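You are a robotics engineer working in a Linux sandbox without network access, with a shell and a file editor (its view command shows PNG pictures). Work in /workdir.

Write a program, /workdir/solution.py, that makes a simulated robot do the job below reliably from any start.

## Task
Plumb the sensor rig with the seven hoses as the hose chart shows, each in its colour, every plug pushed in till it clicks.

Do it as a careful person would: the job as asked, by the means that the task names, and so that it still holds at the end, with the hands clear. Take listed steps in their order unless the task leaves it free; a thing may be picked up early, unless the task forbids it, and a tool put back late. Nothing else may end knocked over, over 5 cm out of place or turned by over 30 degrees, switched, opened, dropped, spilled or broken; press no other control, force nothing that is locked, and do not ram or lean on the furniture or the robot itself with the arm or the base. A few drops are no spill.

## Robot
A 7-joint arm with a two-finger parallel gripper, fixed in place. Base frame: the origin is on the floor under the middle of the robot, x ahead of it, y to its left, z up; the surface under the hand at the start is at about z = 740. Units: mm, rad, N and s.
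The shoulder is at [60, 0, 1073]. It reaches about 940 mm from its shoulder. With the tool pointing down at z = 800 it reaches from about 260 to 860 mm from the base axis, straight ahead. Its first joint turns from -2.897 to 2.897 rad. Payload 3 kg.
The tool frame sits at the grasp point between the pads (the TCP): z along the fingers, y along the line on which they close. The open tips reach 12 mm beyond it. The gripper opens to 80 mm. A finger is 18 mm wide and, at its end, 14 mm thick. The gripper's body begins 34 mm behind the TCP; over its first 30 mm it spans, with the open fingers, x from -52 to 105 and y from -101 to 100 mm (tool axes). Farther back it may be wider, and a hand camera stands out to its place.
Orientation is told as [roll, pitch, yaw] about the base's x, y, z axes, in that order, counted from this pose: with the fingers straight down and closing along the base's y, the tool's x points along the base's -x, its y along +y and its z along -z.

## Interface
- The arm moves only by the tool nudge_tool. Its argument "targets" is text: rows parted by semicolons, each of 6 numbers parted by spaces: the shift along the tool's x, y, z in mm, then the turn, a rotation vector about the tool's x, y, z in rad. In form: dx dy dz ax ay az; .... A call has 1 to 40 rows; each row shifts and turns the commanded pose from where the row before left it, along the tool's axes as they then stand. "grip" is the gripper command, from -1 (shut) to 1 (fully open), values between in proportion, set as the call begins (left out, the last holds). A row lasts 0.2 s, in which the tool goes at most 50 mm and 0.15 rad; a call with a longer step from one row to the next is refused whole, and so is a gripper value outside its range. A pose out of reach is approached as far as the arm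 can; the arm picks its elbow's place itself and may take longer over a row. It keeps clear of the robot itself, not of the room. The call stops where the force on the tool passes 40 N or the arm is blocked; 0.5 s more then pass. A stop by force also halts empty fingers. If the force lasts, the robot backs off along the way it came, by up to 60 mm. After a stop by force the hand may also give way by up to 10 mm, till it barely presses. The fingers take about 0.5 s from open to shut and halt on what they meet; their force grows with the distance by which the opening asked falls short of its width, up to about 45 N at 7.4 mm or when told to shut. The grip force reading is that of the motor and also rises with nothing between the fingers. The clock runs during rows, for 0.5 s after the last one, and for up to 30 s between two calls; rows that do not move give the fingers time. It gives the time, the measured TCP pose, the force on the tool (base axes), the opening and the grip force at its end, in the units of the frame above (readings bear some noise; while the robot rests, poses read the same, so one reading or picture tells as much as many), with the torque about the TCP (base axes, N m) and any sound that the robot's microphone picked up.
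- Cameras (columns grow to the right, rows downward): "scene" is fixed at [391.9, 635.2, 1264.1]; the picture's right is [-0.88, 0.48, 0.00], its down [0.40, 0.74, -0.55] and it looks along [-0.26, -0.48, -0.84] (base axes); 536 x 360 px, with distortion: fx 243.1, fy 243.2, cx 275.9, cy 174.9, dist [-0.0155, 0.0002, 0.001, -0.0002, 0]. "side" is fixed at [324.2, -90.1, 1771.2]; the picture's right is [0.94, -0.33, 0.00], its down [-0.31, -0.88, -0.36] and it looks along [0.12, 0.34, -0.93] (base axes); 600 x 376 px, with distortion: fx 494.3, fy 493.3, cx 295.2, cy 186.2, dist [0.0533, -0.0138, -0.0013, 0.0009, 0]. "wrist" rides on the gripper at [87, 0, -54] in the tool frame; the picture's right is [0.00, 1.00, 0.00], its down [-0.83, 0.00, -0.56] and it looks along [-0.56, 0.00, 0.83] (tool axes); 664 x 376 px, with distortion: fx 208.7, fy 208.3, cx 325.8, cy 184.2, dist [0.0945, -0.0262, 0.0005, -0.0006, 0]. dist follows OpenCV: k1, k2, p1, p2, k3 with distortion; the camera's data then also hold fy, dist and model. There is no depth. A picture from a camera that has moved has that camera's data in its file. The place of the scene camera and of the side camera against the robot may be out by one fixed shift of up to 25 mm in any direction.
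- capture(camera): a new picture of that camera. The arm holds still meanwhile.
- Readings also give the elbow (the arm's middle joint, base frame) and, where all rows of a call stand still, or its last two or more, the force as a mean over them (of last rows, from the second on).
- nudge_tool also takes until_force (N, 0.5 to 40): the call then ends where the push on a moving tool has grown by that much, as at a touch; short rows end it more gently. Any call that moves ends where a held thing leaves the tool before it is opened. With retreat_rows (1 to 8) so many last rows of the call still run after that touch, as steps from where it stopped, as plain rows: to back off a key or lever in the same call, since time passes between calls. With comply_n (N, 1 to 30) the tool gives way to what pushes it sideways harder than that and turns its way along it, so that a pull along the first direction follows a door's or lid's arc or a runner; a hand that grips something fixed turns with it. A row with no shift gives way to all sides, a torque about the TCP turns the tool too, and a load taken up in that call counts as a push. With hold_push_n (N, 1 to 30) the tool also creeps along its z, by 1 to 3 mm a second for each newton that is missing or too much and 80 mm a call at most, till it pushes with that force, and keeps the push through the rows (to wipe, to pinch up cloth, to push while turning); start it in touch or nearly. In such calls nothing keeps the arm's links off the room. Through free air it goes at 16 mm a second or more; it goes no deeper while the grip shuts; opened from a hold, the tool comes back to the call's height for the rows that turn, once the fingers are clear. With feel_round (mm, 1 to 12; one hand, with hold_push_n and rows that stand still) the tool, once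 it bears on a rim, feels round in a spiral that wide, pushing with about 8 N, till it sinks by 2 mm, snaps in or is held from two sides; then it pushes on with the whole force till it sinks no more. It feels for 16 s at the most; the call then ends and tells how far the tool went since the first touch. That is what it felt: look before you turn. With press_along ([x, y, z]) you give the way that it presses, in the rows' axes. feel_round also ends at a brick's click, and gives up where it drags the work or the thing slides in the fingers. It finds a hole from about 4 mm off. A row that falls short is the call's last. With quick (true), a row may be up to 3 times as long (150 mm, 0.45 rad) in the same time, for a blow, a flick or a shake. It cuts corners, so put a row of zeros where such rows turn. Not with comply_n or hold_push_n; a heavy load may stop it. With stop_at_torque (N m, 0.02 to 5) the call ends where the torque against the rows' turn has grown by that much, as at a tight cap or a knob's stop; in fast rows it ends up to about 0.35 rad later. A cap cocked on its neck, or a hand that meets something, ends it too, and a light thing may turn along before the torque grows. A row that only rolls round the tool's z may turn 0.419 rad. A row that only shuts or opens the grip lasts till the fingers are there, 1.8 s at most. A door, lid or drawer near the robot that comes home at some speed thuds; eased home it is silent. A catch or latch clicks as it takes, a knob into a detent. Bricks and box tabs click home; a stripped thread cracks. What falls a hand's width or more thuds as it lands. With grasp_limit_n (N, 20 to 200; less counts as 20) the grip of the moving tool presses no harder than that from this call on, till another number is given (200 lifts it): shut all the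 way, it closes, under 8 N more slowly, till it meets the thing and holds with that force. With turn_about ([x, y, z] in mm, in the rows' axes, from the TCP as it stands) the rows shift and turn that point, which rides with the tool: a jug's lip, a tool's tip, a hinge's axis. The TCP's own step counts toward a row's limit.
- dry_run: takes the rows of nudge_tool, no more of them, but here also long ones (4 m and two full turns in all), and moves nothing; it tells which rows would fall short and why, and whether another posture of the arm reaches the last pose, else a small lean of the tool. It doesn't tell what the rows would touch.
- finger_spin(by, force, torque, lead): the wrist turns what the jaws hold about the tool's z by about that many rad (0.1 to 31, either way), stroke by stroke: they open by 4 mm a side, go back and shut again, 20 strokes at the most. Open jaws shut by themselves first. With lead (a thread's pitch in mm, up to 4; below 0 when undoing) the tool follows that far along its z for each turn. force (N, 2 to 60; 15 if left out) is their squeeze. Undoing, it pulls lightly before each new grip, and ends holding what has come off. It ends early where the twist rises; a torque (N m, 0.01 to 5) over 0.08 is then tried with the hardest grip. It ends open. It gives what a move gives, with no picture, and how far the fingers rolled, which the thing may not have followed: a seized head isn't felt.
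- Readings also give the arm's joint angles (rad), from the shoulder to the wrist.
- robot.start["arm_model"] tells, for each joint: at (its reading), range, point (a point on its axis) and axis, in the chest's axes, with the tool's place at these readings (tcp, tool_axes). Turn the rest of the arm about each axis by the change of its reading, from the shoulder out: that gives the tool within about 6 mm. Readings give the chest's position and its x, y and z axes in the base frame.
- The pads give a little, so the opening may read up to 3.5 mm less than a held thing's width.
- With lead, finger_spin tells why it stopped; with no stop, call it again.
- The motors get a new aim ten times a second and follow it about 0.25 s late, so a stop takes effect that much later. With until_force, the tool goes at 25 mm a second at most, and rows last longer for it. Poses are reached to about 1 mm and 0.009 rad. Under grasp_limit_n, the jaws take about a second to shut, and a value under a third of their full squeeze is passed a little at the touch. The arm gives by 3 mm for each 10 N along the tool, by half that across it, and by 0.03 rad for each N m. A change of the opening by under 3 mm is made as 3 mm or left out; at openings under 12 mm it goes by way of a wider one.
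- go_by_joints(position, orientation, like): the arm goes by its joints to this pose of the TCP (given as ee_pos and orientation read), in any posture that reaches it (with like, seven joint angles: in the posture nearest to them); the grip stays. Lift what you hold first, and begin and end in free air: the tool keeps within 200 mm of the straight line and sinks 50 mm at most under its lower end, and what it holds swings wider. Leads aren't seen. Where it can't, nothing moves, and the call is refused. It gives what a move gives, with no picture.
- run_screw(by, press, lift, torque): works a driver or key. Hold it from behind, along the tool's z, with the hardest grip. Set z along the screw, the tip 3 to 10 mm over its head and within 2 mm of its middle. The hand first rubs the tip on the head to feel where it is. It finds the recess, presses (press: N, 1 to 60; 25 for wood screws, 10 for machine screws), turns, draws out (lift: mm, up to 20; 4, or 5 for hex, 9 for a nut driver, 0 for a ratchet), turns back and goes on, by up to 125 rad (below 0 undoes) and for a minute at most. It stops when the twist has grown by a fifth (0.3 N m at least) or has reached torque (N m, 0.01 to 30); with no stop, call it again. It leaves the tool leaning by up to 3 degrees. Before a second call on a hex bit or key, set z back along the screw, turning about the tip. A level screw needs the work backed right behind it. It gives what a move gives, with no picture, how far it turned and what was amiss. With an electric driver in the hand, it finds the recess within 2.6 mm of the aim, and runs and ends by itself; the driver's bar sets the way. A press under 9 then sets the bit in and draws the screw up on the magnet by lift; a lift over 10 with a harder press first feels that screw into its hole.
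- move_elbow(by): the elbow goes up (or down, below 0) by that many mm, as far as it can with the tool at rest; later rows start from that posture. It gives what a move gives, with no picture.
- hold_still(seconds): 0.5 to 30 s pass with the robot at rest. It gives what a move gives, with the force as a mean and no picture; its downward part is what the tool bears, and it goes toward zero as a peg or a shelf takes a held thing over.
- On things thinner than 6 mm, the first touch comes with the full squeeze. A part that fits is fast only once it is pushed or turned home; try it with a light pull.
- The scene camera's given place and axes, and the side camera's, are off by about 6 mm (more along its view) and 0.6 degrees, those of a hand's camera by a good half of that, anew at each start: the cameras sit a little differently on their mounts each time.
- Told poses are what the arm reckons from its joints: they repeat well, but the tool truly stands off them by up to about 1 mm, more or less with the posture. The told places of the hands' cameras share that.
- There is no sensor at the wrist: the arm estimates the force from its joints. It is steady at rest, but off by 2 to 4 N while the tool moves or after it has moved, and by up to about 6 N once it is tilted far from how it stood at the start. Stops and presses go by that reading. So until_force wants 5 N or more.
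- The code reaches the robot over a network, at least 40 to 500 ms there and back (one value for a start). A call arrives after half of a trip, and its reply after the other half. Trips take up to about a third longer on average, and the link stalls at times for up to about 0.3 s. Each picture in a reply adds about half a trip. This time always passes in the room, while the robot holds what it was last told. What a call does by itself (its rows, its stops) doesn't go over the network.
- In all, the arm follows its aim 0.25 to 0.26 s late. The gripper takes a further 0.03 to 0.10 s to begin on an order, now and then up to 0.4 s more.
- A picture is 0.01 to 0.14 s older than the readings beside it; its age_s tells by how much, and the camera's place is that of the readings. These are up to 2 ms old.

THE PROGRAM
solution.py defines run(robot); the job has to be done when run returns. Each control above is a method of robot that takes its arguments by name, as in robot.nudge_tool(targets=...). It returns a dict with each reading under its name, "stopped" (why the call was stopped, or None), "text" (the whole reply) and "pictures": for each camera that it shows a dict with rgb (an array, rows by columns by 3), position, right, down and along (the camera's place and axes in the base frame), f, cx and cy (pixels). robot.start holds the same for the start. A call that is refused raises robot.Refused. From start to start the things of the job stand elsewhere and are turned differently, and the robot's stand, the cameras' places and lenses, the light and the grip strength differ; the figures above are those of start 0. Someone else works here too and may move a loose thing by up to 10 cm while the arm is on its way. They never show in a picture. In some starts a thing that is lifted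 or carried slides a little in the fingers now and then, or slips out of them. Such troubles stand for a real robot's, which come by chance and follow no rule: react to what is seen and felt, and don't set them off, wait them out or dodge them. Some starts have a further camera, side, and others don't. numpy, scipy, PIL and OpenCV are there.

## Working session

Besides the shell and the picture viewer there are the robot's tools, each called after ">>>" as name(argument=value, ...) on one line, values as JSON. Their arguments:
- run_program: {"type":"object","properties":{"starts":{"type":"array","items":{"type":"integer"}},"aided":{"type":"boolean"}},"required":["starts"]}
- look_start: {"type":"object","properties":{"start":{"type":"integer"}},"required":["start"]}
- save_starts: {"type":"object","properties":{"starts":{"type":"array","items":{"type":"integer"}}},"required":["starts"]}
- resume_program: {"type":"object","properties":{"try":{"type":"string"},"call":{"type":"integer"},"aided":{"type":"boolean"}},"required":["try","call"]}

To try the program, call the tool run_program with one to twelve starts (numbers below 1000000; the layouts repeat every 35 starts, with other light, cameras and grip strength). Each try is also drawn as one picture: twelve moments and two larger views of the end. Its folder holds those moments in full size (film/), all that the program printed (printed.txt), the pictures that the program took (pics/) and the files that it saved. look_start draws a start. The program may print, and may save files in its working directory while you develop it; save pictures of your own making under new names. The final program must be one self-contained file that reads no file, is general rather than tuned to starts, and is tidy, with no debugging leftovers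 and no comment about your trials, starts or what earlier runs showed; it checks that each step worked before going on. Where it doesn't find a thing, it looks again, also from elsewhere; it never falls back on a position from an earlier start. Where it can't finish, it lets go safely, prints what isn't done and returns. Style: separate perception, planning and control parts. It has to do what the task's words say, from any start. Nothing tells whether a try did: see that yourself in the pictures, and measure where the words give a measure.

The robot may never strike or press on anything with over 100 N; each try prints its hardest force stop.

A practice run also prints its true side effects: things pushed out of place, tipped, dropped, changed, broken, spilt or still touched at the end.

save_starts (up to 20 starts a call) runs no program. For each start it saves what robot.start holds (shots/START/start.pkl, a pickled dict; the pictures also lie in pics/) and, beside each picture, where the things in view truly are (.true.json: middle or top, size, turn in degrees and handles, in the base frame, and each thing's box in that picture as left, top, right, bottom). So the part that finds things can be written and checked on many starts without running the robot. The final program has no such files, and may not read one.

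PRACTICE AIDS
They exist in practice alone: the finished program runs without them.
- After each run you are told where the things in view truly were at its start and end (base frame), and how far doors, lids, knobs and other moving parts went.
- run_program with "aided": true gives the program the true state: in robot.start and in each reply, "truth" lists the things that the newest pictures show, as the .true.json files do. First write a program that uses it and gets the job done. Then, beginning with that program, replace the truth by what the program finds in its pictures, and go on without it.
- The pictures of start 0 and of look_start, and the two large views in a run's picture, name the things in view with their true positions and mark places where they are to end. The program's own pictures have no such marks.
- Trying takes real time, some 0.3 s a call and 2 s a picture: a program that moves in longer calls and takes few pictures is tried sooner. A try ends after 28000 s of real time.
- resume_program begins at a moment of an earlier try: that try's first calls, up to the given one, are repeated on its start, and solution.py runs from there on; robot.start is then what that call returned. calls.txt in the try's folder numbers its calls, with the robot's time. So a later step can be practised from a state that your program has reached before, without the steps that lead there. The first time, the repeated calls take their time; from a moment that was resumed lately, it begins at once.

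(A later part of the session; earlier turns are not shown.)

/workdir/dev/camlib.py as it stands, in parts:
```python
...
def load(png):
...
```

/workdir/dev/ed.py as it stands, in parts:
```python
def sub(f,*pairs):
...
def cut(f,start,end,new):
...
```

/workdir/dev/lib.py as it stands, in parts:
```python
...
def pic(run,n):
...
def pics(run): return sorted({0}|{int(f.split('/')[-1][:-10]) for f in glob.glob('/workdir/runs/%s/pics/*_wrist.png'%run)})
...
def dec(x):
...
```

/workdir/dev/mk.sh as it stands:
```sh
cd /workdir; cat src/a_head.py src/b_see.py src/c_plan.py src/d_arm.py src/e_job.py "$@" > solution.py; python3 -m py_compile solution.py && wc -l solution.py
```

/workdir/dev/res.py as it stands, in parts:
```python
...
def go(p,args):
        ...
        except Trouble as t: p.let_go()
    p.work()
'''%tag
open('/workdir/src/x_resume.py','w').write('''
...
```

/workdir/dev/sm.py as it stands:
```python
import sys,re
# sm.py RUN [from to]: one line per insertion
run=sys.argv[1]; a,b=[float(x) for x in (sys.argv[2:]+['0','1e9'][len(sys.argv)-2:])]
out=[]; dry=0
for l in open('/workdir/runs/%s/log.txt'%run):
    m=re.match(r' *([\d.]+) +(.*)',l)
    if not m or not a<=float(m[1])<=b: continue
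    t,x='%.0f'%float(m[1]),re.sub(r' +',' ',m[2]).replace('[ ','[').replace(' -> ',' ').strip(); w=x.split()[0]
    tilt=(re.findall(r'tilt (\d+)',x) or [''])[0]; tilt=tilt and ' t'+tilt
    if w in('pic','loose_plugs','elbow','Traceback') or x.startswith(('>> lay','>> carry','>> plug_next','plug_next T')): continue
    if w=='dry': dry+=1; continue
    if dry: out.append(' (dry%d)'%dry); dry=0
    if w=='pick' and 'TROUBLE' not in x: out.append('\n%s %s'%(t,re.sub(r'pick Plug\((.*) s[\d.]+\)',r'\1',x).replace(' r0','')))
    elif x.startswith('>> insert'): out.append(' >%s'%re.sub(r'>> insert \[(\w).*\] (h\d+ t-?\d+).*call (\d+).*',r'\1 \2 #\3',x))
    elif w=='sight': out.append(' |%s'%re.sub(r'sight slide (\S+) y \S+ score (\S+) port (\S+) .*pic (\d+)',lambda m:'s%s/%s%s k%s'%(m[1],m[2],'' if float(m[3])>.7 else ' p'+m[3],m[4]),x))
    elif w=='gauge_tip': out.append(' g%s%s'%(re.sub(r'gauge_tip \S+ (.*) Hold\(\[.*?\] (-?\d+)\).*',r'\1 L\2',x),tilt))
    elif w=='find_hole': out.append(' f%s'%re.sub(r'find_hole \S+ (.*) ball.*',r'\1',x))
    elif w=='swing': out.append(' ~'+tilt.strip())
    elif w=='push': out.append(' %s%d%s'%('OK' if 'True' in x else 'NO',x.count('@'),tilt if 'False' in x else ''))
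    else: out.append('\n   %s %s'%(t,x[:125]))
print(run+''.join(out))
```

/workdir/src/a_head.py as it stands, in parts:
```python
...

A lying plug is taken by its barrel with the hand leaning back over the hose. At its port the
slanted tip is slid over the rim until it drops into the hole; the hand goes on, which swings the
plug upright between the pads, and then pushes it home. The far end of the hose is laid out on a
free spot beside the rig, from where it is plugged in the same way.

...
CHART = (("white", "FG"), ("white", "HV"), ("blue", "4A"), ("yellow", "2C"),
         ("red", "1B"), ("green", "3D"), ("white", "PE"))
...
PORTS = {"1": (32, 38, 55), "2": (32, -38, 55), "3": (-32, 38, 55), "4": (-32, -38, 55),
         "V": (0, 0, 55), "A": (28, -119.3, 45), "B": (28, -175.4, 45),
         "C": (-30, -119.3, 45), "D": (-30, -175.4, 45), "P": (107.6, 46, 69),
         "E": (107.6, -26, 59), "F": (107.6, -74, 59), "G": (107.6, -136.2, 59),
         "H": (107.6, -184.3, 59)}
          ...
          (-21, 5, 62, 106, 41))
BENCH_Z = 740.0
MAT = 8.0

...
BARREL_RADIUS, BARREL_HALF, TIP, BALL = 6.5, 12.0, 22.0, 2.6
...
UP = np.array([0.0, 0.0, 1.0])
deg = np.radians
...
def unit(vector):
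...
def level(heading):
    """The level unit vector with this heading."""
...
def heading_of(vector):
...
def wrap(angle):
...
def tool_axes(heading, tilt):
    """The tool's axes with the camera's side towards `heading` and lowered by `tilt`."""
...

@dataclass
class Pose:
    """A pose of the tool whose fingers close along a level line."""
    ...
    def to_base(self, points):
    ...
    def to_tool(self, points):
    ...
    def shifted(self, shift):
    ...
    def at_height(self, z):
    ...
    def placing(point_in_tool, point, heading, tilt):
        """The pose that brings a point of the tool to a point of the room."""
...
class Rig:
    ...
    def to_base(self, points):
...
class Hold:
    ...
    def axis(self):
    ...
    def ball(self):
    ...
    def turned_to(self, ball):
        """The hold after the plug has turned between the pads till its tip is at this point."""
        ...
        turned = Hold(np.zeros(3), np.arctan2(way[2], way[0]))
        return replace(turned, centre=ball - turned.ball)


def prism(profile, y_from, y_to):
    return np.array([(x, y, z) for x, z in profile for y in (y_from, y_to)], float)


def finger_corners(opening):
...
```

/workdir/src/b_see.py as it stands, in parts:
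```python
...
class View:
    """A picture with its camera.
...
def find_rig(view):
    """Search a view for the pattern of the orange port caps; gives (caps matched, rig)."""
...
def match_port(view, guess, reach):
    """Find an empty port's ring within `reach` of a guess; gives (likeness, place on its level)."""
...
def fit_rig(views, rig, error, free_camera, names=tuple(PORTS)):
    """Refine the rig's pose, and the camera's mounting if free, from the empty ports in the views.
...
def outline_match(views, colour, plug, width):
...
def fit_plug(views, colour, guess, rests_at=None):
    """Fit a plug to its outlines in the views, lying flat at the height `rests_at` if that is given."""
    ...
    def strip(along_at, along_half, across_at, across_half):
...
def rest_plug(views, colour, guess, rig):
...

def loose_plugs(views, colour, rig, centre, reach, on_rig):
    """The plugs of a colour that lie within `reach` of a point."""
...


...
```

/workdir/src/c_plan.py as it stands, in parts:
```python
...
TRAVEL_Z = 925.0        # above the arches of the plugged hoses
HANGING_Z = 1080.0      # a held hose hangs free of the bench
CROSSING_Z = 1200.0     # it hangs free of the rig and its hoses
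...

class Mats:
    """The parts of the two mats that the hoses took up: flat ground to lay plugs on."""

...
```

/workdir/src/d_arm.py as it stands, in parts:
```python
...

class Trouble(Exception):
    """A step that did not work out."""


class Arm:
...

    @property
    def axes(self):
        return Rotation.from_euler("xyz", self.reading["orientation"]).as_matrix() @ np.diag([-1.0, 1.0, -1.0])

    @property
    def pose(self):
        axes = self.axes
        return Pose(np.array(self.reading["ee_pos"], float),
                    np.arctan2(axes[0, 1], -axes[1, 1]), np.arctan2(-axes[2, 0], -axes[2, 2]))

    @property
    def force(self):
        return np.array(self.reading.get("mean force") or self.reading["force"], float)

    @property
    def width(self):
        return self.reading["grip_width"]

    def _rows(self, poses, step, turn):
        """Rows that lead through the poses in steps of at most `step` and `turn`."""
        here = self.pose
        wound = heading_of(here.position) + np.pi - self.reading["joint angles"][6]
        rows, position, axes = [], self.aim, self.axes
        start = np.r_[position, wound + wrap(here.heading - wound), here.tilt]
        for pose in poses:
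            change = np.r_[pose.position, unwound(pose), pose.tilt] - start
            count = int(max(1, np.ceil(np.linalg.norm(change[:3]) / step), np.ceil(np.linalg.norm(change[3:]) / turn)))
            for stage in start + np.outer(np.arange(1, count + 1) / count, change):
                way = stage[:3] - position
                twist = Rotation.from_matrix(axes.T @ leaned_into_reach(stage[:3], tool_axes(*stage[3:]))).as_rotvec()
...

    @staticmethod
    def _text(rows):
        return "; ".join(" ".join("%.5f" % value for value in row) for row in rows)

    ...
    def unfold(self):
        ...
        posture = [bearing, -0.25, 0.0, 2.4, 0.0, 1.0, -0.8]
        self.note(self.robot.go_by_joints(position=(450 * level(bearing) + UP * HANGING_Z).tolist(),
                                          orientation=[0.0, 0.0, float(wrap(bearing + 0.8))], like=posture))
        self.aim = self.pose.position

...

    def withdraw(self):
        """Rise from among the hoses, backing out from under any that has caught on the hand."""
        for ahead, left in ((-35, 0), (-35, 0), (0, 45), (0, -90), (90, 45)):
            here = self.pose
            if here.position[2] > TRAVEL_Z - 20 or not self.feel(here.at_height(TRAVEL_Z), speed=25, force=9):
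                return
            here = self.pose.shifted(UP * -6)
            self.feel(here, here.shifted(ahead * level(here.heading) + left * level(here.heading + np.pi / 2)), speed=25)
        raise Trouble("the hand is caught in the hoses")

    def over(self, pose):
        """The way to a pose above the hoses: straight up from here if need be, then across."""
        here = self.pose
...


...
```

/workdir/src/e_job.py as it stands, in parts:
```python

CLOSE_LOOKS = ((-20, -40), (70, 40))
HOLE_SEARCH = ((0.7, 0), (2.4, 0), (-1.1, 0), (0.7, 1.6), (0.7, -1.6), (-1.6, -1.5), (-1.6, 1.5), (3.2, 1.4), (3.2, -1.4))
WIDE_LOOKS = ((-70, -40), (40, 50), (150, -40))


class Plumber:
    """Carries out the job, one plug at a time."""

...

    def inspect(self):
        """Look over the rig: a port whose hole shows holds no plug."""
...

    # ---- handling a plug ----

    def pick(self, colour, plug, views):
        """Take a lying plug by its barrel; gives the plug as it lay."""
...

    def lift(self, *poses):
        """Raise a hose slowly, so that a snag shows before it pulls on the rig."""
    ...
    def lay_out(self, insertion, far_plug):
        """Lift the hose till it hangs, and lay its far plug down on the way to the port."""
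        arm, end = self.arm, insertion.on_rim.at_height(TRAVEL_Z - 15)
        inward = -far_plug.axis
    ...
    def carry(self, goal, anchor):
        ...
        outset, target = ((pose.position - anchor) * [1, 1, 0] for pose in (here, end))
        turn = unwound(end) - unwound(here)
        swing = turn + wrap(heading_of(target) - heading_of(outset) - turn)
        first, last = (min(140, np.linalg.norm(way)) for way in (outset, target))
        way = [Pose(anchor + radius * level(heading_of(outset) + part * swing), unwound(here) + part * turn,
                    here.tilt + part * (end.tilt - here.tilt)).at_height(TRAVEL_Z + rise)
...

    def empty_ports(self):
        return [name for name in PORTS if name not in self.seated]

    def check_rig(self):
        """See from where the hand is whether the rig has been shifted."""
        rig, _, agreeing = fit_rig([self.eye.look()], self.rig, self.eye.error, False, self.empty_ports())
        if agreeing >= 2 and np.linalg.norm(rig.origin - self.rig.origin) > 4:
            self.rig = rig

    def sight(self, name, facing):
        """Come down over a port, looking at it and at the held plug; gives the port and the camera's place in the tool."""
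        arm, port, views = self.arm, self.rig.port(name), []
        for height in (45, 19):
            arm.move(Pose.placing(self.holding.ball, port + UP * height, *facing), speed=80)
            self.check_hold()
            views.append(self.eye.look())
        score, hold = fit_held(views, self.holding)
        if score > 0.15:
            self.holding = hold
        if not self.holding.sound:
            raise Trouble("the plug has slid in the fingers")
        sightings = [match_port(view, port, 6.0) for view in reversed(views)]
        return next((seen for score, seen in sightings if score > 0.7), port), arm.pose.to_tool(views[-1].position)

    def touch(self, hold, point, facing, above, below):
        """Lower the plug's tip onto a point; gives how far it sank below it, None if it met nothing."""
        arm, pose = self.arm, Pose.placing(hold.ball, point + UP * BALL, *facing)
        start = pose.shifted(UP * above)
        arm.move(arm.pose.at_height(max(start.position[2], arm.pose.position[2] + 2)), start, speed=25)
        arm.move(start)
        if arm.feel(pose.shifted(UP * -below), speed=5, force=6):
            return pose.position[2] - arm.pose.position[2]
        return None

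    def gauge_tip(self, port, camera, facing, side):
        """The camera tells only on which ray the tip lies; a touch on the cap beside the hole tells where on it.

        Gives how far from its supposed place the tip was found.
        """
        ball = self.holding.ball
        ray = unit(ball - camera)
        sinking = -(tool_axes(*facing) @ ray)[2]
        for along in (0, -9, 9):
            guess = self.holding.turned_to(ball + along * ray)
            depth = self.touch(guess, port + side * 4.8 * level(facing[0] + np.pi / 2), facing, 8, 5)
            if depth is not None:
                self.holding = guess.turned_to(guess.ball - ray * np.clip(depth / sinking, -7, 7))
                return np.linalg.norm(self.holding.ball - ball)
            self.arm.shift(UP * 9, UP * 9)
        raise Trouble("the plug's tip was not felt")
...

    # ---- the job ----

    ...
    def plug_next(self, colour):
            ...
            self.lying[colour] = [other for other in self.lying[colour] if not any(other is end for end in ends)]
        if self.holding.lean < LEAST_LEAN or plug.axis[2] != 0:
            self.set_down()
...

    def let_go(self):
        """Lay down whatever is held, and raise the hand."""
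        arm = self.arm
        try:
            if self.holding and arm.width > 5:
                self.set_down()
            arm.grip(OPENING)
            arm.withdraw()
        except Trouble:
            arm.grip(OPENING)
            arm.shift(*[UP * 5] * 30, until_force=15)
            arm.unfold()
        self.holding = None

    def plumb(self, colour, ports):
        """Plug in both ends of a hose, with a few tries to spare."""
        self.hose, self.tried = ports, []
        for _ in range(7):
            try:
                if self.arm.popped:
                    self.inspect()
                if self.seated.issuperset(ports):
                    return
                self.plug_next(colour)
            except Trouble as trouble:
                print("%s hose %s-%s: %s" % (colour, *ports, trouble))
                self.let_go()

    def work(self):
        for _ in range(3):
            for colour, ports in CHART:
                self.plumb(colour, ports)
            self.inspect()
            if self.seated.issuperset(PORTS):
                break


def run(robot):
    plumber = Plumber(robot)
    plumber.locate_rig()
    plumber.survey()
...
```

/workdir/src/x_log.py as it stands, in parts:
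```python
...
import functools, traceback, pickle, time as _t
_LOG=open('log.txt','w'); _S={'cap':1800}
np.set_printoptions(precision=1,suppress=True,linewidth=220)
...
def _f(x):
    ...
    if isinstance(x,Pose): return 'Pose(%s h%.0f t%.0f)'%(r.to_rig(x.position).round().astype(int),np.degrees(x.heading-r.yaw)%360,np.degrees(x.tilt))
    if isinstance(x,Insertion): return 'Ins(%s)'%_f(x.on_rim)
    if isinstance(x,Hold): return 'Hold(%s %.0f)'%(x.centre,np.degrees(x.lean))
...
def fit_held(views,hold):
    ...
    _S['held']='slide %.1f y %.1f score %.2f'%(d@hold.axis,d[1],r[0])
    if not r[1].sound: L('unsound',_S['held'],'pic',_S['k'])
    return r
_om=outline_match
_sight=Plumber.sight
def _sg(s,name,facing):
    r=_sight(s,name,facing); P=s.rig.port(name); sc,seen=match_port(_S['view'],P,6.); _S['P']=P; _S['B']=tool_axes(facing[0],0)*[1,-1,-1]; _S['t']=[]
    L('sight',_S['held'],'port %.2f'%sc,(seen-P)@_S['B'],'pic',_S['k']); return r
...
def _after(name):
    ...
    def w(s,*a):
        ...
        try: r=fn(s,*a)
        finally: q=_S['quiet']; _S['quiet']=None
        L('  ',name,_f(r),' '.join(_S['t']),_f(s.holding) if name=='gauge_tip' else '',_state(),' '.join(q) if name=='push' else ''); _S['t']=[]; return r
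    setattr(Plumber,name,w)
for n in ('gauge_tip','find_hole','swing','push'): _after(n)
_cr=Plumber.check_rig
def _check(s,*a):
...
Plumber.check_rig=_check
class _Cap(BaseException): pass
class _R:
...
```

View /workdir/runs/019_start22/film.png

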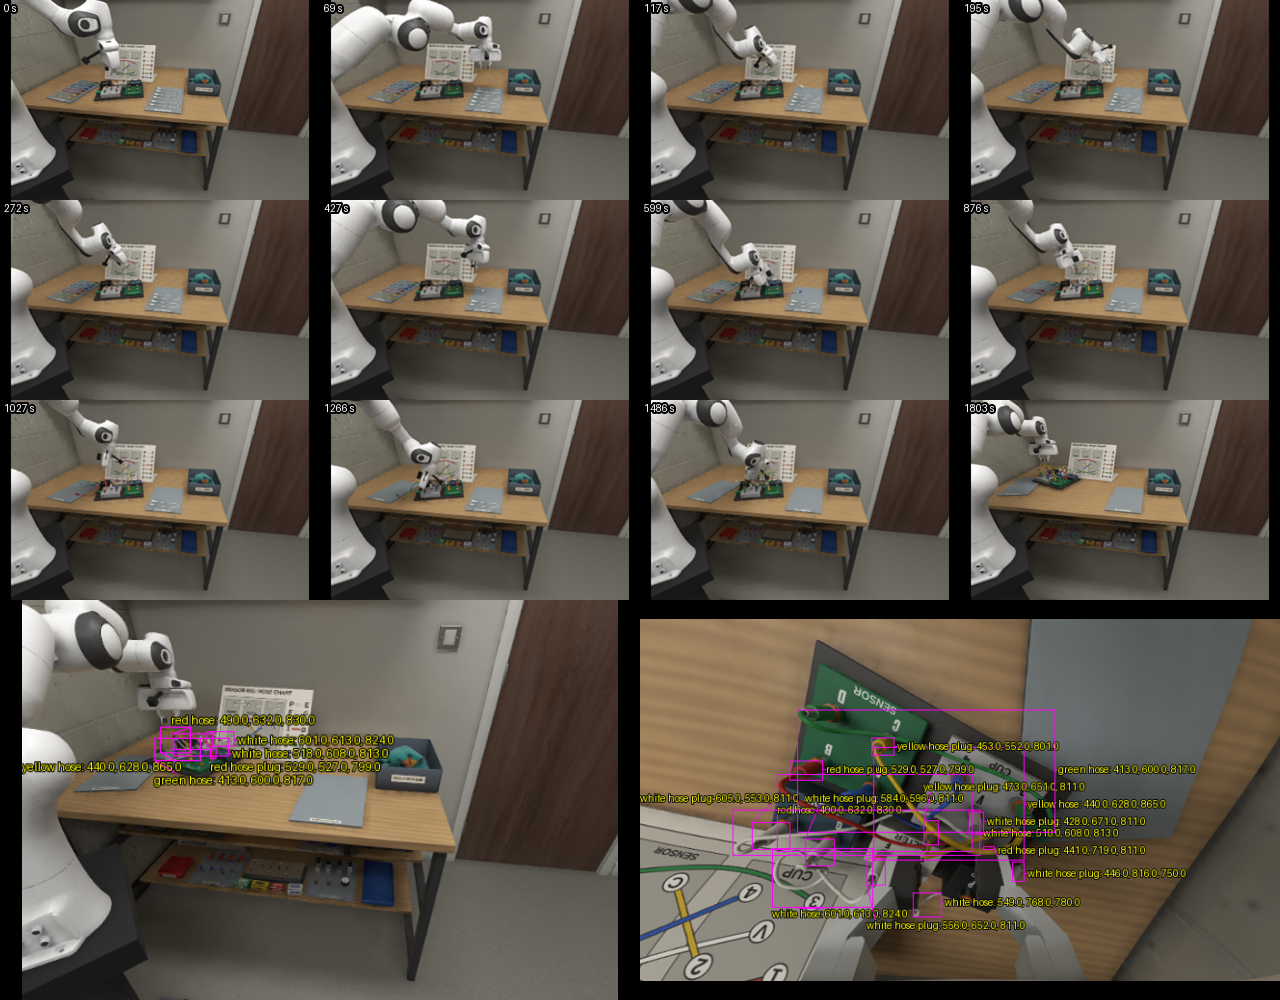

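```bash
cd /workdir; cp -r src src_019; python3 - <<'E'
exec(open('dev/ed.py').read())
sub('a_head.py','''A lying plug is taken by its barrel with the hand leaning back over the hose. At its port the
slanted tip is slid over the rim until it drops into the hole; the hand goes on, which swings the
plug upright between the pads, and then pushes it home. The far end of the hose is laid out on a
free spot beside the rig, from where it is plugged in the same way.''',
'''A lying plug is taken by its barrel with the hand leaning back over the hose. At its port the
slanted tip is pressed against the side of the port's post, which turns the plug upright between
the pads; then it is lifted into the hole and pushed home. The far end of the hose is laid out on
a free spot beside the rig, from where it is plugged in the same way.''',
'BENCH_Z = 740.0\n','POST_RADIUS = 7.6\nBENCH_Z = 740.0\n',
'''        return replace(turned, centre=ball - turned.ball)
''','''        return replace(turned, centre=ball - turned.ball)

    def upright(self, tilt):
        """The hold after the plug has been turned to hang straight down from a hand with this tilt."""
        down = np.array([np.sin(tilt), 0.0, np.cos(tilt)])
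        return self.turned_to(self.pivot + down * np.linalg.norm(self.ball - self.pivot))
''')
cut('c_plan.py','@dataclass\nclass Insertion','class Mats','''def side_looks(pose, obstacles):
    """Poses beside a grasp from which the camera sees whether the plug lies flat, the freest first."""
    left = level(pose.heading + np.pi / 2)
    looks = [pose.shifted(UP * height + left * side) for height, side in ((70, 110), (70, -110), (120, 130), (120, -130))]
    room = [min(obstacles.clearance(look, OPENING), 60) - 0.3 * look.position[2] for look in looks]
    return [looks[i] for i in np.argsort(room)[::-1] if obstacles.clearance(looks[i], OPENING) > 15]


@dataclass
class Insertion:
    """The poses with the slanted tip just short of the port's post, with the plug turned upright
    against the post, and with the plug home."""
    at_post: Pose
    turned: Pose
    home: Pose

    @staticmethod
    def into(port, hold, heading, tilt):
        upright = hold.upright(tilt)
        touching = port - (POST_RADIUS + BALL) * level(heading) - 3.5 * UP
        return Insertion(Pose.placing(hold.ball, touching - 4.5 * level(heading), heading, tilt),
                         Pose.placing(upright.ball, touching, heading, tilt),
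                         Pose.placing(upright.centre, port + UP * BARREL_HALF, heading, tilt))


def plan_insertions(port, hold, hose_from, obstacles):
    """The free ways to plug into a port, the best first; the hose had best trail towards `hose_from`."""
    options = []
    for heading, tilt in itertools.product(deg(np.arange(0, 360, 10)), (10, 15, 20, 25, 30)):
        insertion = Insertion.into(port, hold, heading, deg(tilt))
        clearance = min(obstacles.clearance(insertion.at_post, 12.0) + 2, obstacles.clearance(insertion.home, 22.0))
        if clearance > 1 and stretch(insertion.home.position, insertion.home.axes) < FULL_STRETCH - 8:
            off_line = abs(np.degrees(wrap(heading - heading_of(port - hose_from))))
            cost = 0.2 * off_line + 1.2 * abs(tilt - 21) + crowding(clearance) + near_wrist_stop(insertion.home)
            options.append((cost, insertion))
    return [option[1] for option in sorted(options, key=lambda option: option[0])]


''')
sub('c_plan.py','HANGING_Z =','FREE_Z = 975.0          # no plugged hose can be pulled up so far\nHANGING_Z =')
cut('d_arm.py','    def _rows(','    @staticmethod\n    def _text','''    @property
    def wound_heading(self):
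        """The hand's heading, counted on as the wrist has turned."""
        here = self.pose
        by_wrist = heading_of(here.position) + np.pi - self.reading["joint angles"][6]
        return by_wrist + wrap(here.heading - by_wrist)

    def _rows(self, poses, step, turn):
        """Rows that lead through the poses in steps of at most `step` and `turn`."""
        rows, position, axes = [], self.aim, self.axes
        start = np.r_[position, self.wound_heading, self.pose.tilt]
        for pose in poses:
            turning = wrap(pose.heading - start[3])
            if abs(turning) > deg(10) or near_wrist_stop(pose) == 0:
                turning = unwound(pose) - start[3]
            change = np.r_[pose.position - start[:3], turning, pose.tilt - start[4]]
            count = int(max(1, np.ceil(np.linalg.norm(change[:3]) / step), np.ceil(np.linalg.norm(change[3:]) / turn)))
            for stage in start + np.outer(np.arange(1, count + 1) / count, change):
                way = stage[:3] - position
                twist = Rotation.from_matrix(axes.T @ leaned_into_reach(stage[:3], tool_axes(*stage[3:]))).as_rotvec()
                parts = int(np.linalg.norm(twist) / (1.05 * turn)) + 1
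                for _ in range(parts):
                    rows.append(np.r_[axes.T @ way, twist] / parts)
                    axes = axes @ Rotation.from_rotvec(twist / parts).as_matrix()
                position = stage[:3]
            start = start + change
        return rows

''')
cut('e_job.py','CLOSE_LOOKS','class Plumber','''CLOSE_LOOKS = ((-20, -40), (70, 40))
WIDE_LOOKS = ((-70, -40), (40, 50), (150, -40))
HOLE_SEARCH = ((0, 0), (0, 1.8), (0, -1.8), (-2, 0), (2, 0), (0, 3.6), (0, -3.6))
SWINGS = (4.5, -9.5, 13.5, -17.5)


''')
cut('e_job.py','    def pick(','    def lift(','''    def plan_grasp(self, plug, obstacles):
        for _, pose, hold in plan_grasps(plug, obstacles)[:12]:
            if self.arm.reaches(*self.arm.over(pose), pose):
                return pose, hold
        raise Trouble("the plug cannot be reached")

    def approach(self, colour, plug, views):
        """Come to hover over a plug, measuring it from its side and from above; gives (plug, grasp, hold)."""
        arm, obstacles = self.arm, self.obstacles(but=[plug])
        for _ in range(3):
            pose, hold = self.plan_grasp(plug, obstacles)
            aside = next((look for look in side_looks(pose, obstacles) if arm.reaches(*arm.over(look), look)),
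                         pose.shifted(UP * 110))
            arm.move(*arm.over(aside), aside, grip=OPENING / 40 - 1, grasp_limit_n=200)
            arm.raise_elbow()
            beside = self.eye.look()
            arm.move(pose.at_height(aside.position[2]), pose.shifted(UP * 38 - 6 * level(pose.heading)), speed=100)
            above = self.eye.look()
            seen = measure_plug([beside, above], views, colour, plug, self.rig)
            if outline_match([above], colour, seen, 1.2) < 0.35:
                raise Trouble("the plug is no longer where it was")
            turned = abs(wrap(heading_of(seen.axis) - heading_of(plug.axis)))
            if np.linalg.norm(seen.centre - plug.centre) < 10 and turned < deg(16):
                return (seen, *grasp(seen, hold.lean, wrap(pose.heading - heading_of(plug.axis))))
            plug = seen
        raise Trouble("the plug was not made out")

    def pick(self, colour, known, views):
        """Take a lying plug by its barrel; gives the plug as it lay."""
        arm = self.arm
        self.tried.append(known.centre)
        plug, pose, hold = self.approach(colour, known, views)
        self.lying[colour] = [other for other in self.lying[colour] if other is not known]
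        self.expected[self.hose] = plug.centre
        arm.move(pose.shifted(UP * 30), pose.shifted(UP * 8), speed=50)
        lowest = pose.shifted(UP * (-6 if plug.axis[2] == 0 else -0.5))
        if arm.feel(lowest, speed=12) and arm.pose.position[2] > pose.position[2] + 3:
            arm.feel(lowest, speed=12)
        arm.shift(UP * 1.0)
        for tries_left in (2, 1, 0):
            arm.grip(0)
            if not 10 < arm.width < 13.5:
                arm.grip(OPENING)
                raise Trouble("the grasp missed the barrel")
            score, seen = fit_held([self.eye.look()], hold)
            slide = (seen.centre - hold.centre) @ hold.axis if score > 0.15 else 0.0
            if not tries_left or not 2 < abs(slide) < 12:
                break
            arm.grip(OPENING)
            arm.shift(*[slide * unit(plug.axis * [1, 1, 0]) / 2] * 2)
        self.tried.pop()
        self.holding = hold
        return plug

''')
sub('e_job.py','insertion.on_rim','insertion.at_post')
cut('e_job.py','    def sight(','    # ---- the job ----','''    def sight(self, name, facing):
        """Come down over a port, looking at it and at the held plug; gives the port's place."""
        arm, port, views = self.arm, self.rig.port(name), []
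        for height in (45, 19):
            arm.move(Pose.placing(self.holding.ball, port + UP * height, *facing), speed=80)
            self.check_hold()
            views.append(self.eye.look())
        score, hold = fit_held(views, self.holding)
        if score > 0.15:
            self.holding = hold
        if not self.holding.sound:
            raise Trouble("the plug has slid in the fingers")
        sightings = [match_port(view, port, 6.0) for view in reversed(views)]
        return next((seen for score, seen in sightings if score > 0.7), port)

    def turn_upright(self, port, facing):
        """Press the slanted tip against the port's post till the plug hangs straight down."""
        arm, ahead = self.arm, level(facing[0])
        insertion = Insertion.into(port, self.holding, *facing)
        arm.move(insertion.at_post.shifted(UP * 14), speed=40)
        for back in (0, 5, 10):
            low = insertion.at_post.shifted(-back * ahead)
            if not arm.feel(low, speed=10) or arm.pose.position[2] < low.position[2] + 1.5:
                break
            arm.move(low.at_height(arm.pose.position[2] + 5).shifted(-5 * ahead), speed=20)
        else:
            raise Trouble("there is no room beside the port")
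        arm.shift(*[(insertion.turned.position + 1.2 * ahead - arm.aim) / 10] * 10, until_force=20)
        for _ in range(2):
            short = (insertion.turned.position - arm.pose.position) @ ahead
            if 0.4 < short < 4:
                arm.shift(short * ahead)
        past = (arm.pose.position - insertion.turned.position) @ ahead
        upright = self.holding.upright(facing[1])
        self.holding = upright.turned_to(upright.ball - arm.axes.T @ ahead * past)
        arm.shift(-2 * ahead, UP * 5, UP * 5)

    def touch(self, point, facing, above, below):
        """Lower the plug's tip onto a point; gives how far it sank below it, None if it met nothing."""
        arm, pose = self.arm, Pose.placing(self.holding.ball, point + UP * BALL, *facing)
        start = pose.shifted(UP * above)
        arm.move(arm.pose.at_height(max(start.position[2], arm.pose.position[2] + 2)), start, speed=25)
        arm.move(start)
        if arm.feel(pose.shifted(UP * -below), speed=5, force=6):
            return pose.position[2] - arm.pose.position[2]
        return None

    def find_hole(self, port, facing):
        """Feel the top of the port's rim, then dab round its middle till the tip sinks into the hole."""
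        ahead, left = level(facing[0]), level(facing[0] + np.pi / 2)
        rim = self.touch(port - 5.5 * ahead, facing, 5, 6)
        for forward, sideways in HOLE_SEARCH if rim is not None else ():
            depth = self.touch(port + forward * ahead + sideways * left - rim * UP, facing, 2.5, 6)
            if depth is None:
                break
            if depth > 0.9:
                return
        raise Trouble("the port's hole was not found")

    def swing(self, way):
        """With the tip in the hole and a light grip, shift the hand so that the plug turns between the pads."""
        arm = self.arm
        arm.shift(rest=1, grip=-1, grasp_limit_n=20)
        arm.shift(*[way / 10] * 10, until_force=22)
        arm.shift(-0.8 * unit(way), rest=1, grip=-1, grasp_limit_n=200)

    def push(self, port, heading, lowest):
        """Push the plug down, rocking it a little and easing any force across it; tells if it clicked."""
        arm, leaning, eased = self.arm, np.zeros(3), np.zeros(3)
        arm.shift(*[UP * -1.4] * 4)
        for turn, angle in enumerate((0, 1, 1, 2.5, 2, 3.5, 2.5, 4, 0)):
            if arm.clicked or arm.pose.position[2] < lowest:
                break
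            across = (arm.force - arm.force.clip(-2.5, 2.5)) * [1, 1, 0]
            ease = (eased + (0.1 * across).clip(-0.6, 0.6)).clip(-1.5, 1.5) - eased
            down = np.clip(0.3 * (24 + 0.7 * turn - arm.force[2]), 0, 3)
            wanted = deg(angle) * level(heading + turn * np.pi / 2)
            if not arm.rock(wanted - leaning, port, ease - UP * down):
                break
            leaning, eased = wanted, eased + ease
        return arm.clicked

    def push_home(self, port, facing):
        """Push the plug in; if it sticks, try it leaning more one way, then the other."""
        arm = self.arm
        lowest = Insertion.into(port, self.holding, *facing).home.position[2] - 6
        arm.clicked = False
        for way in SWINGS + (None,):
            if self.push(port, facing[0], lowest):
                return
            if way is None or arm.pose.position[2] < lowest:
                break
            arm.shift(*[UP * 0.15 * (arm.force[2] - 6)] * 2)
            self.swing(way * level(facing[0]))
        raise Trouble("the plug did not click home")

    def insert(self, name, insertion):
        arm, facing = self.arm, (insertion.home.heading, insertion.home.tilt)
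        self.check_hold()
        arm.raise_elbow()
        self.check_rig()
        try:
            port = self.sight(name, facing)
            self.turn_upright(port, facing)
            self.find_hole(port, facing)
            self.push_home(port, facing)
        except Trouble:
            arm.shift(*[UP * 3] * 6, until_force=12)
            raise
        self.seated.add(name)
        self.holding = None
        arm.shift(UP * 0.15 * arm.force[2], UP * 0.15 * arm.force[2])
        arm.grip(22)
        arm.withdraw()

''')
sub('b_see.py','def loose_plugs(','''def measure_plug(close, distant, colour, guess, rig):
    """Fit a plug in close views from its side and from above; its hose may prop up its rear."""
    rough = rest_plug(distant + close, colour, guess, rig)
    plug = fit_plug(close, colour, rough)
    if outline_match(close[:1], colour, plug, 1.2) < 0.35:
        plug = rough
    if abs(plug.axis[2]) < np.sin(deg(4)) and plug.centre[2] < rig.origin[2] + MAT + BARREL_RADIUS + 3:
        plug = fit_plug(close[1:], colour, plug, plug.centre[2])
    return plug


def loose_plugs(''')
sub('e_job.py','if self.holding.lean < LEAST_LEAN or plug.axis[2] != 0:','if self.holding.lean < LEAST_LEAN or abs(plug.axis[2]) > np.sin(deg(35)):',
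'turn = unwound(end) - unwound(here)','turn = unwound(end) - arm.wound_heading','unwound(here) + part * turn','here.heading + part * turn')
sub('x_log.py','x.on_rim','x.at_post',"r=_sight(s,name,facing); P","r=_sight(s,name,facing); P",
"for n in ('gauge_tip','find_hole','swing','push')","for n in ('turn_upright','find_hole','swing','push')","name=='gauge_tip'","name=='turn_upright'",
"    if not r[1].sound: L(","    if len(views)==1: L('held',_S['held'],'pic',_S['k'],_hand())\n    if not r[1].sound: L(",
"_om=outline_match",'''def _hand():
    pose=_S['p'].arm.pose; t=_truth(pose.position)
    if not t or np.linalg.norm(t['centre']-pose.position)>40: return ''
    return 'hand %s lean %.0f'%(pose.to_tool(np.array(t['centre'])),t['tilt']*0+-np.degrees(pose.tilt)+abs(90-t['tilt']))
_mp=measure_plug
def measure_plug(close,distant,colour,guess,rig):
    r=_mp(close,distant,colour,guess,rig); t=_truth(r.centre); x=''
    if t and np.linalg.norm(t['centre']-r.centre)<20: x='true d %s rise %d'%(rig.axes.T@(t['centre']-r.centre),abs(90-t['tilt']))
    else: t=None
    L('measure',_f(r),x,'side %.2f'%outline_match(close[:1],colour,r,1.2),'pic',_S['k'])
    pickle.dump((_S['k'],len(distant),colour,guess.centre,guess.axis,rig.origin,rig.yaw,_S['p'].eye.error,_S['p'].eye.gains,t),open('measure_%03d.pkl'%_S['k'],'wb'))
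    return r''')
E
grep -n "tilt" <(python3 -c "
import json;print([t for t in json.load(open('/workdir/shots/0/pics/'+[f for f in __import__('os').listdir('/workdir/shots/0/pics') if 'scene.true' in f][0]))][:1])" 2>&1) | cut -c1-300; grep -n "measure\|'tilt'" /dev/null; grep -h "true.*tilt" runs/019_start2/log.txt | head -2
```

```text
 116.0    gauge_tip 0.78 -0.2 Hold([-1.8 -1.5 10.6] 37) ball [-1.6  6.1  2.6] true [-9.1  4.7 19.6] hand [-1.3 -0.2 11.2] tilt 25 F [-0.2 -1.3 -0.8] 
 121.2    find_hole True 1.4  ball [0.1 2.3 1.2] true [-7.4  1.  18.6] hand [-1.5 -0.2 10.9] tilt 23 F [-3.  -0.6  0.9] 
```

```bash
cd /workdir; cat > /tmp/t8.py <<'E'
exec(open('/workdir/dev/lib.py').read())
import re,os
for f in sorted(glob.glob('/workdir/runs/019_*/log.txt')):
    run=f.split('/')[-2]; P=pics(run)
    for l in open(f):
        m=re.search(r'([\d.]+) inspect lost (.*) pic (\d+)',l)
        if not m: continue
        k=int(m[3]); S=sorted(glob.glob('/workdir/runs/%s/state_*'%run)); S=[s for s in S if int(s.split('_')[-2] if 'next' not in s and 'lay' not in s else s.split('_')[-3])<P[k]]
        s=dec(pickle.load(open(S[-1],'rb'))); rig=s['st']['rig']
        V=[View(pic(run,P[j]),s['error']) for j in (k-2,k-1,k)]
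        print(run,m[1],m[2],'empty',''.join(sorted(set(PORTS)-s['st']['seated'])),{n:[round(match_port(v,rig.port(n),4.)[0],2) for v in V] for n in PORTS if max(match_port(v,rig.port(n),4.)[0] for v in V)>0.7})
E
python3 /tmp/t8.py; python3 - <<'E'
import json,glob
f=sorted(glob.glob('/workdir/shots/0/pics/*.true.json'))[0]
d=json.load(open(f)); d=d if isinstance(d,list) else d.get('things',d)
print([t for t in d if 'plug' in t['name']][:1])
E
```

```text
019_start1 1389.8 set() empty D {'D': [0.93, 0.94, 0.6], 'F': [0.54, 0.4, 0.71]}
019_start10 1407.7 set() empty E {}
019_start19 1563.5 set() empty E {'4': [0.73, 0.0, 0.0]}
019_start2 1754.7 set() empty E {}
019_start22 1743.8 set() empty P {}
019_start26 1632.9 set() empty 2 {'2': [0.29, 0.93, 0.92]}
019_start3 1351.2 {'F'} empty F {'F': [0.0, 0.42, 0.82]}
019_start3 1631.7 set() empty F {}
019_start3 1786.5 set() empty F {}
019_start4 1655.2 set() empty P {}
019_start6 1249.5 set() empty D {'4': [0.72, 0.64, 0.0], 'D': [0.92, 0.94, 0.94]}
019_start6 1304.1 {'C'} empty CD {'B': [0.0, 0.0, 0.73], 'C': [0.0, 0.0, 0.85], 'D': [0.94, 0.94, 0.94]}
[{'name': 'red hose plug', 'centre': [340.0, 309.0, 754.0], 'size': [13.0, 13.0, 42.0], 'yaw': 45.0, 'tilt': 90, 'foot_top_z': [748.0, 761.0], 'box': [225, 171, 241, 178]}]
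```

```bash
cd /workdir; python3 - <<'E'
exec(open('dev/ed.py').read())
cut('d_arm.py','    def withdraw(','    def over(','''    def withdraw(self):
        """Rise from among the hoses, backing out from under any that has caught on the hand."""
        for ahead, left, tilt, turn in ESCAPES:
            here = self.pose
            if here.position[2] > FREE_Z - 10 or not self.feel(here.at_height(FREE_Z), speed=25, force=9):
                return
            here = self.pose.shifted(UP * -10)
            aside = here.shifted(ahead * level(here.heading) + left * level(here.heading + np.pi / 2))
            self.feel(here, replace(aside, heading=here.heading + deg(turn), tilt=np.clip(here.tilt + deg(tilt), -0.8, 0.9)), speed=25)
        raise Trouble("the hand is caught in the hoses")

''')
sub('d_arm.py','class Trouble(','''# Ways to shed a hose from the hand: ahead and left in mm, tilt and turn in degrees.
ESCAPES = ((-40, 0, 15, 0), (-40, 0, 15, 0), (0, 50, 0, -30), (0, -100, 0, 60), (60, 50, -30, -30),
           (50, 0, -30, 0), (-30, 50, 30, 45), (-30, -100, 30, -90), (0, 50, -30, 45), (0, 0, 0, 0))


class Trouble(''',
'''        self.note(self.robot.go_by_joints(position=(450 * level(bearing) + UP * HANGING_Z).tolist(),
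                                          orientation=[0.0, 0.0, float(wrap(bearing + 0.8))], like=posture))
''','''        for radius, height in ((450, HANGING_Z), (520, HANGING_Z + 60), (400, HANGING_Z - 40)):
            try:
                self.note(self.robot.go_by_joints(position=(radius * level(bearing) + UP * height).tolist(),
                                                  orientation=[0.0, 0.0, float(wrap(bearing + 0.8))], like=posture))
                break
            except self.robot.Refused:
                continue
''')
cut('e_job.py','    def inspect(','    # ---- handling a plug','''    def empty_ports(self):
        return [name for name in PORTS if name not in self.seated]

    def track_rig(self, views):
        """Follow the rig if the views show that it has been shifted; tells whether it was."""
        empty = self.empty_ports()
        rig, _, agreeing = fit_rig(views, self.rig, self.eye.error, False, empty)
        if agreeing < 2 and len(empty) > 3:
            score, guess = find_rig(views[0])
            if score > 7:
                guess.origin[2] = self.rig.origin[2]
                rig, _, agreeing = fit_rig(views, guess, self.eye.error, False, empty)
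                agreeing -= 2
        shift = np.linalg.norm([rig.port(name) - self.rig.port(name) for name in PORTS], axis=1).max()
        if agreeing < 2 or shift < 4:
            return False
        self.rig = rig
        return True

    def inspect(self):
        """Look over the rig: a port whose hole shows holds no plug. After a pop, look till one is found."""
        for turn in deg([0, 70, -70]):
            views = self.eye.look_over(self.rig.to_base((20, -65, 55)), WIDE_LOOKS, turn)
            self.track_rig(views)
            emptied = {name for name in self.seated
                       if any(match_port(view, self.rig.port(name), 4.0)[0] > 0.89 for view in views)}
            self.seated -= emptied
            if emptied or not self.arm.popped:
                break
        self.arm.popped = False

''')
cut('e_job.py','    def empty_ports(self):\n        return [name for name in PORTS if name not in self.seated]\n\n    def check_rig','    def sight(','')
sub('e_job.py','''    def insert(self, name, insertion):
        arm, facing = self.arm, (insertion.home.heading, insertion.home.tilt)
        self.check_hold()
        arm.raise_elbow()
        self.check_rig()
''','''    def insert(self, name, insertion):
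        arm = self.arm
        self.check_hold()
        arm.raise_elbow()
        if self.track_rig([self.eye.look()]):
            insertion = self.plan_insertion(name, self.rig.port(name) - level(insertion.home.heading))
            arm.move(insertion.at_post.at_height(TRAVEL_Z - 15), speed=60)
        facing = insertion.home.heading, insertion.home.tilt
''')
cut('e_job.py','    def let_go(',None,'''    def let_go(self):
        """Lay down whatever is held, and raise the hand."""
        arm = self.arm
        try:
            if self.holding and arm.width > 5:
                self.set_down()
        except Trouble as trouble:
            print("putting down:", trouble)
            arm.feel(arm.pose.at_height(min(arm.pose.position[2], TRAVEL_Z - 40)), speed=25)
        self.holding = None
        arm.grip(OPENING)
        arm.withdraw()

    def plumb(self, colour, ports):
        """Plug in both ends of a hose, with a few tries to spare."""
        self.hose, self.tried = ports, []
        doubtful = False
        for _ in range(8):
            try:
                if doubtful:
                    self.arm.unfold()
                if doubtful or self.arm.popped:
                    self.inspect()
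                if self.seated.issuperset(ports):
                    return
                self.plug_next(colour)
                doubtful = False
            except Trouble as trouble:
                print("%s hose %s-%s: %s" % (colour, *ports, trouble))
                self.let_go()
                doubtful = True

    def work(self):
        self.locate_rig()
        self.survey()
        for _ in range(3):
            for colour, ports in CHART:
                self.plumb(colour, ports)
            self.inspect()
            if self.seated.issuperset(PORTS):
                break


def run(robot):
    plumber = Plumber(robot)
    try:
        plumber.work()
    except (Trouble, robot.Refused) as trouble:
        print("giving up:", trouble)
        plumber.arm.grip(OPENING)
    for colour, ports in CHART:
        if not plumber.seated.issuperset(ports):
            print("not done: the %s hose from %s to %s" % (colour, *ports))
''')
cut('x_log.py','_cr=Plumber.check_rig','class _Cap','''_cr=Plumber.track_rig
def _check(s,*a):
    o=s.rig; r=_cr(s,*a)
    if s.rig is not o: L('rig moved',s.rig.origin-o.origin,'%.2f'%np.degrees(s.rig.yaw-o.yaw))
    return r
Plumber.track_rig=_check
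''')
sub('x_log.py',"        finally: q=_S['quiet']","        except Trouble: L('  ',name,'failed',' '.join(_S['t']),_state()); _S['t']=[]; raise\n        finally: q=_S['quiet']","'cap':1800","'cap':2600")
s=open('dev/res.py').read().replace("    p.work()\n","    p.locate_rig=p.survey=lambda:None\n    p.work()\n"); open('dev/res.py','w').write(s)
open('dev/sm.py','w').write(r'''import sys,re
# sm.py RUN [from to]: one line per insertion
run=sys.argv[1]; a,b=[float(x) for x in (sys.argv[2:]+['0','1e9'][len(sys.argv)-2:])]
out=[]; dry=0
for l in open('/workdir/runs/%s/log.txt'%run):
    m=re.match(r' *([\d.]+) +(.*)',l)
    if not m or not a<=float(m[1])<=b: continue
    t,x='%.0f'%float(m[1]),re.sub(r' +',' ',m[2]).replace('[ ','[').replace(' -> ',' ').strip(); w=x.split()[0]
    tilt=(re.findall(r'tilt (\d+)',x) or [''])[0]; tilt=tilt and ' t'+tilt
    if w in('pic','loose_plugs','elbow','Traceback','unfold') or x.startswith(('>> lay','>> carry','>> plug_next','plug_next T','pick Plug','set_down None','inspect lost set()')): continue
    if w=='dry': dry+=1; continue
    if dry: out.append(' (dry%d)'%dry); dry=0
    if w=='measure': out.append('\n%s %s%s'%(t,re.sub(r'measure Plug\((.*) s[\d.-]+\).*',r'\1',x).replace(' r0','').replace(' r-0',''),''.join('(%s)'%r for r in re.findall(r'rise (\d+)',x) if int(r)>1)))
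    elif w=='held': out.append(' '+re.sub(r'held slide (\S+) y \S+ score (\S+) .*',r'p\1',x))
    elif x.startswith('>> insert'): out.append(' >%s'%re.sub(r'>> insert \[(\w).*\] (h\d+ t-?\d+).*call (\d+).*',r'\1 \2 #\3',x))
    elif w=='sight': out.append(' |%s'%re.sub(r'sight slide (\S+) y \S+ score (\S+) port (\S+) .*pic (\d+)',lambda m:'s%s/%s%s k%s'%(m[1],m[2],'' if float(m[3])>.7 else ' p'+m[3],m[4]),x))
    elif w=='turn_upright': out.append(' u'+tilt.strip())
    elif w=='find_hole': out.append(' f%s'%re.sub(r'find_hole (?:None )?(.*) ball.*',r'\1',x))
    elif w=='swing': out.append(' ~'+tilt.strip())
    elif w=='push': out.append(' %s%d%s'%('OK' if 'True' in x else 'NO',x.count('@'),tilt if 'False' in x else ''))
    else: out.append('\n   %s %s'%(t,x[:125]))
print(run+''.join(out))
''')
E
sed -i "s/'cap':2600/'cap':900/" src/x_log.py; sh dev/mk.sh src/x_log.py
```

```text
1593 solution.py
```

>>> run_program(starts=[2,26], aided=true)

```text
start 2: the program ran to its end; ended at 902 s after 535 calls; force stops 1, the hardest at 40 N; side effects: none; picture: runs/025_start2/film.png
truly, at the start (base frame, mm): red hose middle [266.0, 410.0, 751.0]; red hose plug middle [319.0, 333.0, 754.0], turned 46.0 degrees; red hose plug middle [345.0, 360.0, 754.0], turned -134.0 degrees; white hose middle [827.0, 50.0, 751.0]; white hose plug middle [745.0, 96.0, 754.0], turned -130.0 degrees; white hose plug middle [770.0, 124.0, 754.0], turned 49.0 degrees; white hose middle [768.0, -18.0, 751.0]; white hose plug middle [686.0, 28.0, 754.0], turned -130.0 degrees; white hose plug middle [711.0, 56.0, 754.0], turned 49.0 degrees; white hose middle [709.0, -86.0, 751.0]; white hose plug middle [627.0, -40.0, 754.0], turned -130.0 degrees; white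 hose plug middle [652.0, -12.0, 754.0], turned 49.0 degrees; yellow hose middle [216.0, 358.0, 751.0]; yellow hose plug middle [269.0, 281.0, 754.0], turned -132.0 degrees; yellow hose plug middle [295.0, 308.0, 754.0], turned -133.0 degrees; green hose middle [366.0, 514.0, 751.0]
truly, at the end (base frame, mm): red hose middle [266.0, 410.0, 751.0]; red hose plug middle [319.0, 333.0, 754.0], turned 45.0 degrees; red hose plug middle [345.0, 360.0, 754.0], turned -134.0 degrees; white hose middle [827.0, 50.0, 751.0]; white hose plug middle [745.0, 96.0, 755.0], turned -142.0 degrees; white hose plug middle [770.0, 124.0, 755.0], turned 50.0 degrees; white hose middle [657.0, 231.0, 825.0]; white hose plug middle [633.0, 202.0, 810.0], turned -165.0 degrees; white hose plug middle [589.0, 246.0, 809.0], turned 120.0 degrees; white hose middle [566.0, 200.0, 822.0]; white hose plug middle [666.0, 169.0, 810.0], turned 109.0 degrees; white hose plug middle [461.0, 223.0, 806.0], turned 129.0 degrees; yellow hose middle [504.0, 140.0, 874.0]; yellow hose plug middle [524.0, 117.0, 796.0], turned -79.0 degrees; yellow hose plug middle [510.0, 218.0, 807.0], turned -24.0 degrees; green hose middle [366.0, 514.0, 751.0]
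white hose H-V: stopped in row 6: the force on the tool passed its limit at 40 N (the readings are from after the stop); the commanded pose is now the measured one
w
    if r['time_s']>_S['cap']: raise _Cap
                              ^^^^^^^^^^
<run_path>._Cap

seated 24ACFGHV

start 26: the program ran to its end; ended at 901 s after 485 calls; force stops 2, the hardest at 40 N; side effects: rig hose blue6 a is still touched; picture: runs/025_start26/film.png
truly, at the start (base frame, mm): red hose middle [233.0, 501.0, 751.0]; red hose plug middle [274.0, 417.0, 754.0], turned 38.0 degrees; red hose plug middle [304.0, 440.0, 754.0], turned -142.0 degrees; white hose middle [795.0, 94.0, 751.0]; white hose plug middle [719.0, 149.0, 754.0], turned -137.0 degrees; white hose plug middle [747.0, 175.0, 754.0], turned 42.0 degrees; white hose middle [728.0, 33.0, 751.0]; white hose plug middle [652.0, 89.0, 754.0], turned -137.0 degrees; white hose plug middle [680.0, 114.0, 754.0], turned 42.0 degrees; white hose middle [662.0, -27.0, 751.0]; white hose plug middle [586.0, 28.0, 754.0], turned -137.0 degrees; white hose plug middle [614.0, 54.0, 754.0], turned 42.0 degrees; yellow hose middle [176.0, 456.0, 751.0]; yellow hose plug middle [218.0, 372.0, 754.0], turned -140.0 degrees; yellow hose plug middle [248.0, 396.0, 754.0], turned -141.0 degrees; green hose middle [346.0, 589.0, 751.0]
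truly, at the end (base frame, mm): red hose middle [233.0, 501.0, 751.0]; red hose plug middle [274.0, 417.0, 754.0], turned 38.0 degrees; red hose plug middle [304.0, 440.0, 754.0], turned -142.0 degrees; white hose middle [693.0, 256.0, 777.0]; white hose plug middle [634.0, 322.0, 810.0], turned -152.0 degrees; white hose plug middle [826.0, 191.0, 747.0], turned -122.0 degrees; white hose middle [578.0, 281.0, 829.0]; white hose plug middle [675.0, 297.0, 810.0], turned 179.0 degrees; white hose plug middle [463.0, 300.0, 805.0], turned 102.0 degrees; white hose middle [662.0, -27.0, 751.0]; white hose plug middle [586.0, 28.0, 755.0], turned -139.0 degrees; white hose plug middle [614.0, 54.0, 755.0], turned -142.0 degrees; yellow hose middle [176.0, 456.0, 751.0]; yellow hose plug middle [218.0, 372.0, 754.0], turned -140.0 degrees; yellow hose plug middle [247.0, 396.0, 754.0], turned -140.0 degrees; green hose middle [346.0, 589.0, 751.0]
white hose F-G: the grasp missed the barrel
white hose F-G: the grasp missed the barrel
white hose F-G: the grasp missed the barrel
white hose F-G: the grasp missed the barrel
white hose F-G: the grasp missed the barrel
white hose F-G: the grasp missed the barrel
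white hose F-G: the grasp missed the barrel
w
    if r['time_s']>_S['cap']: raise _Cap
                              ^^^^^^^^^^
<run_path>._Cap

seated AGHV
```

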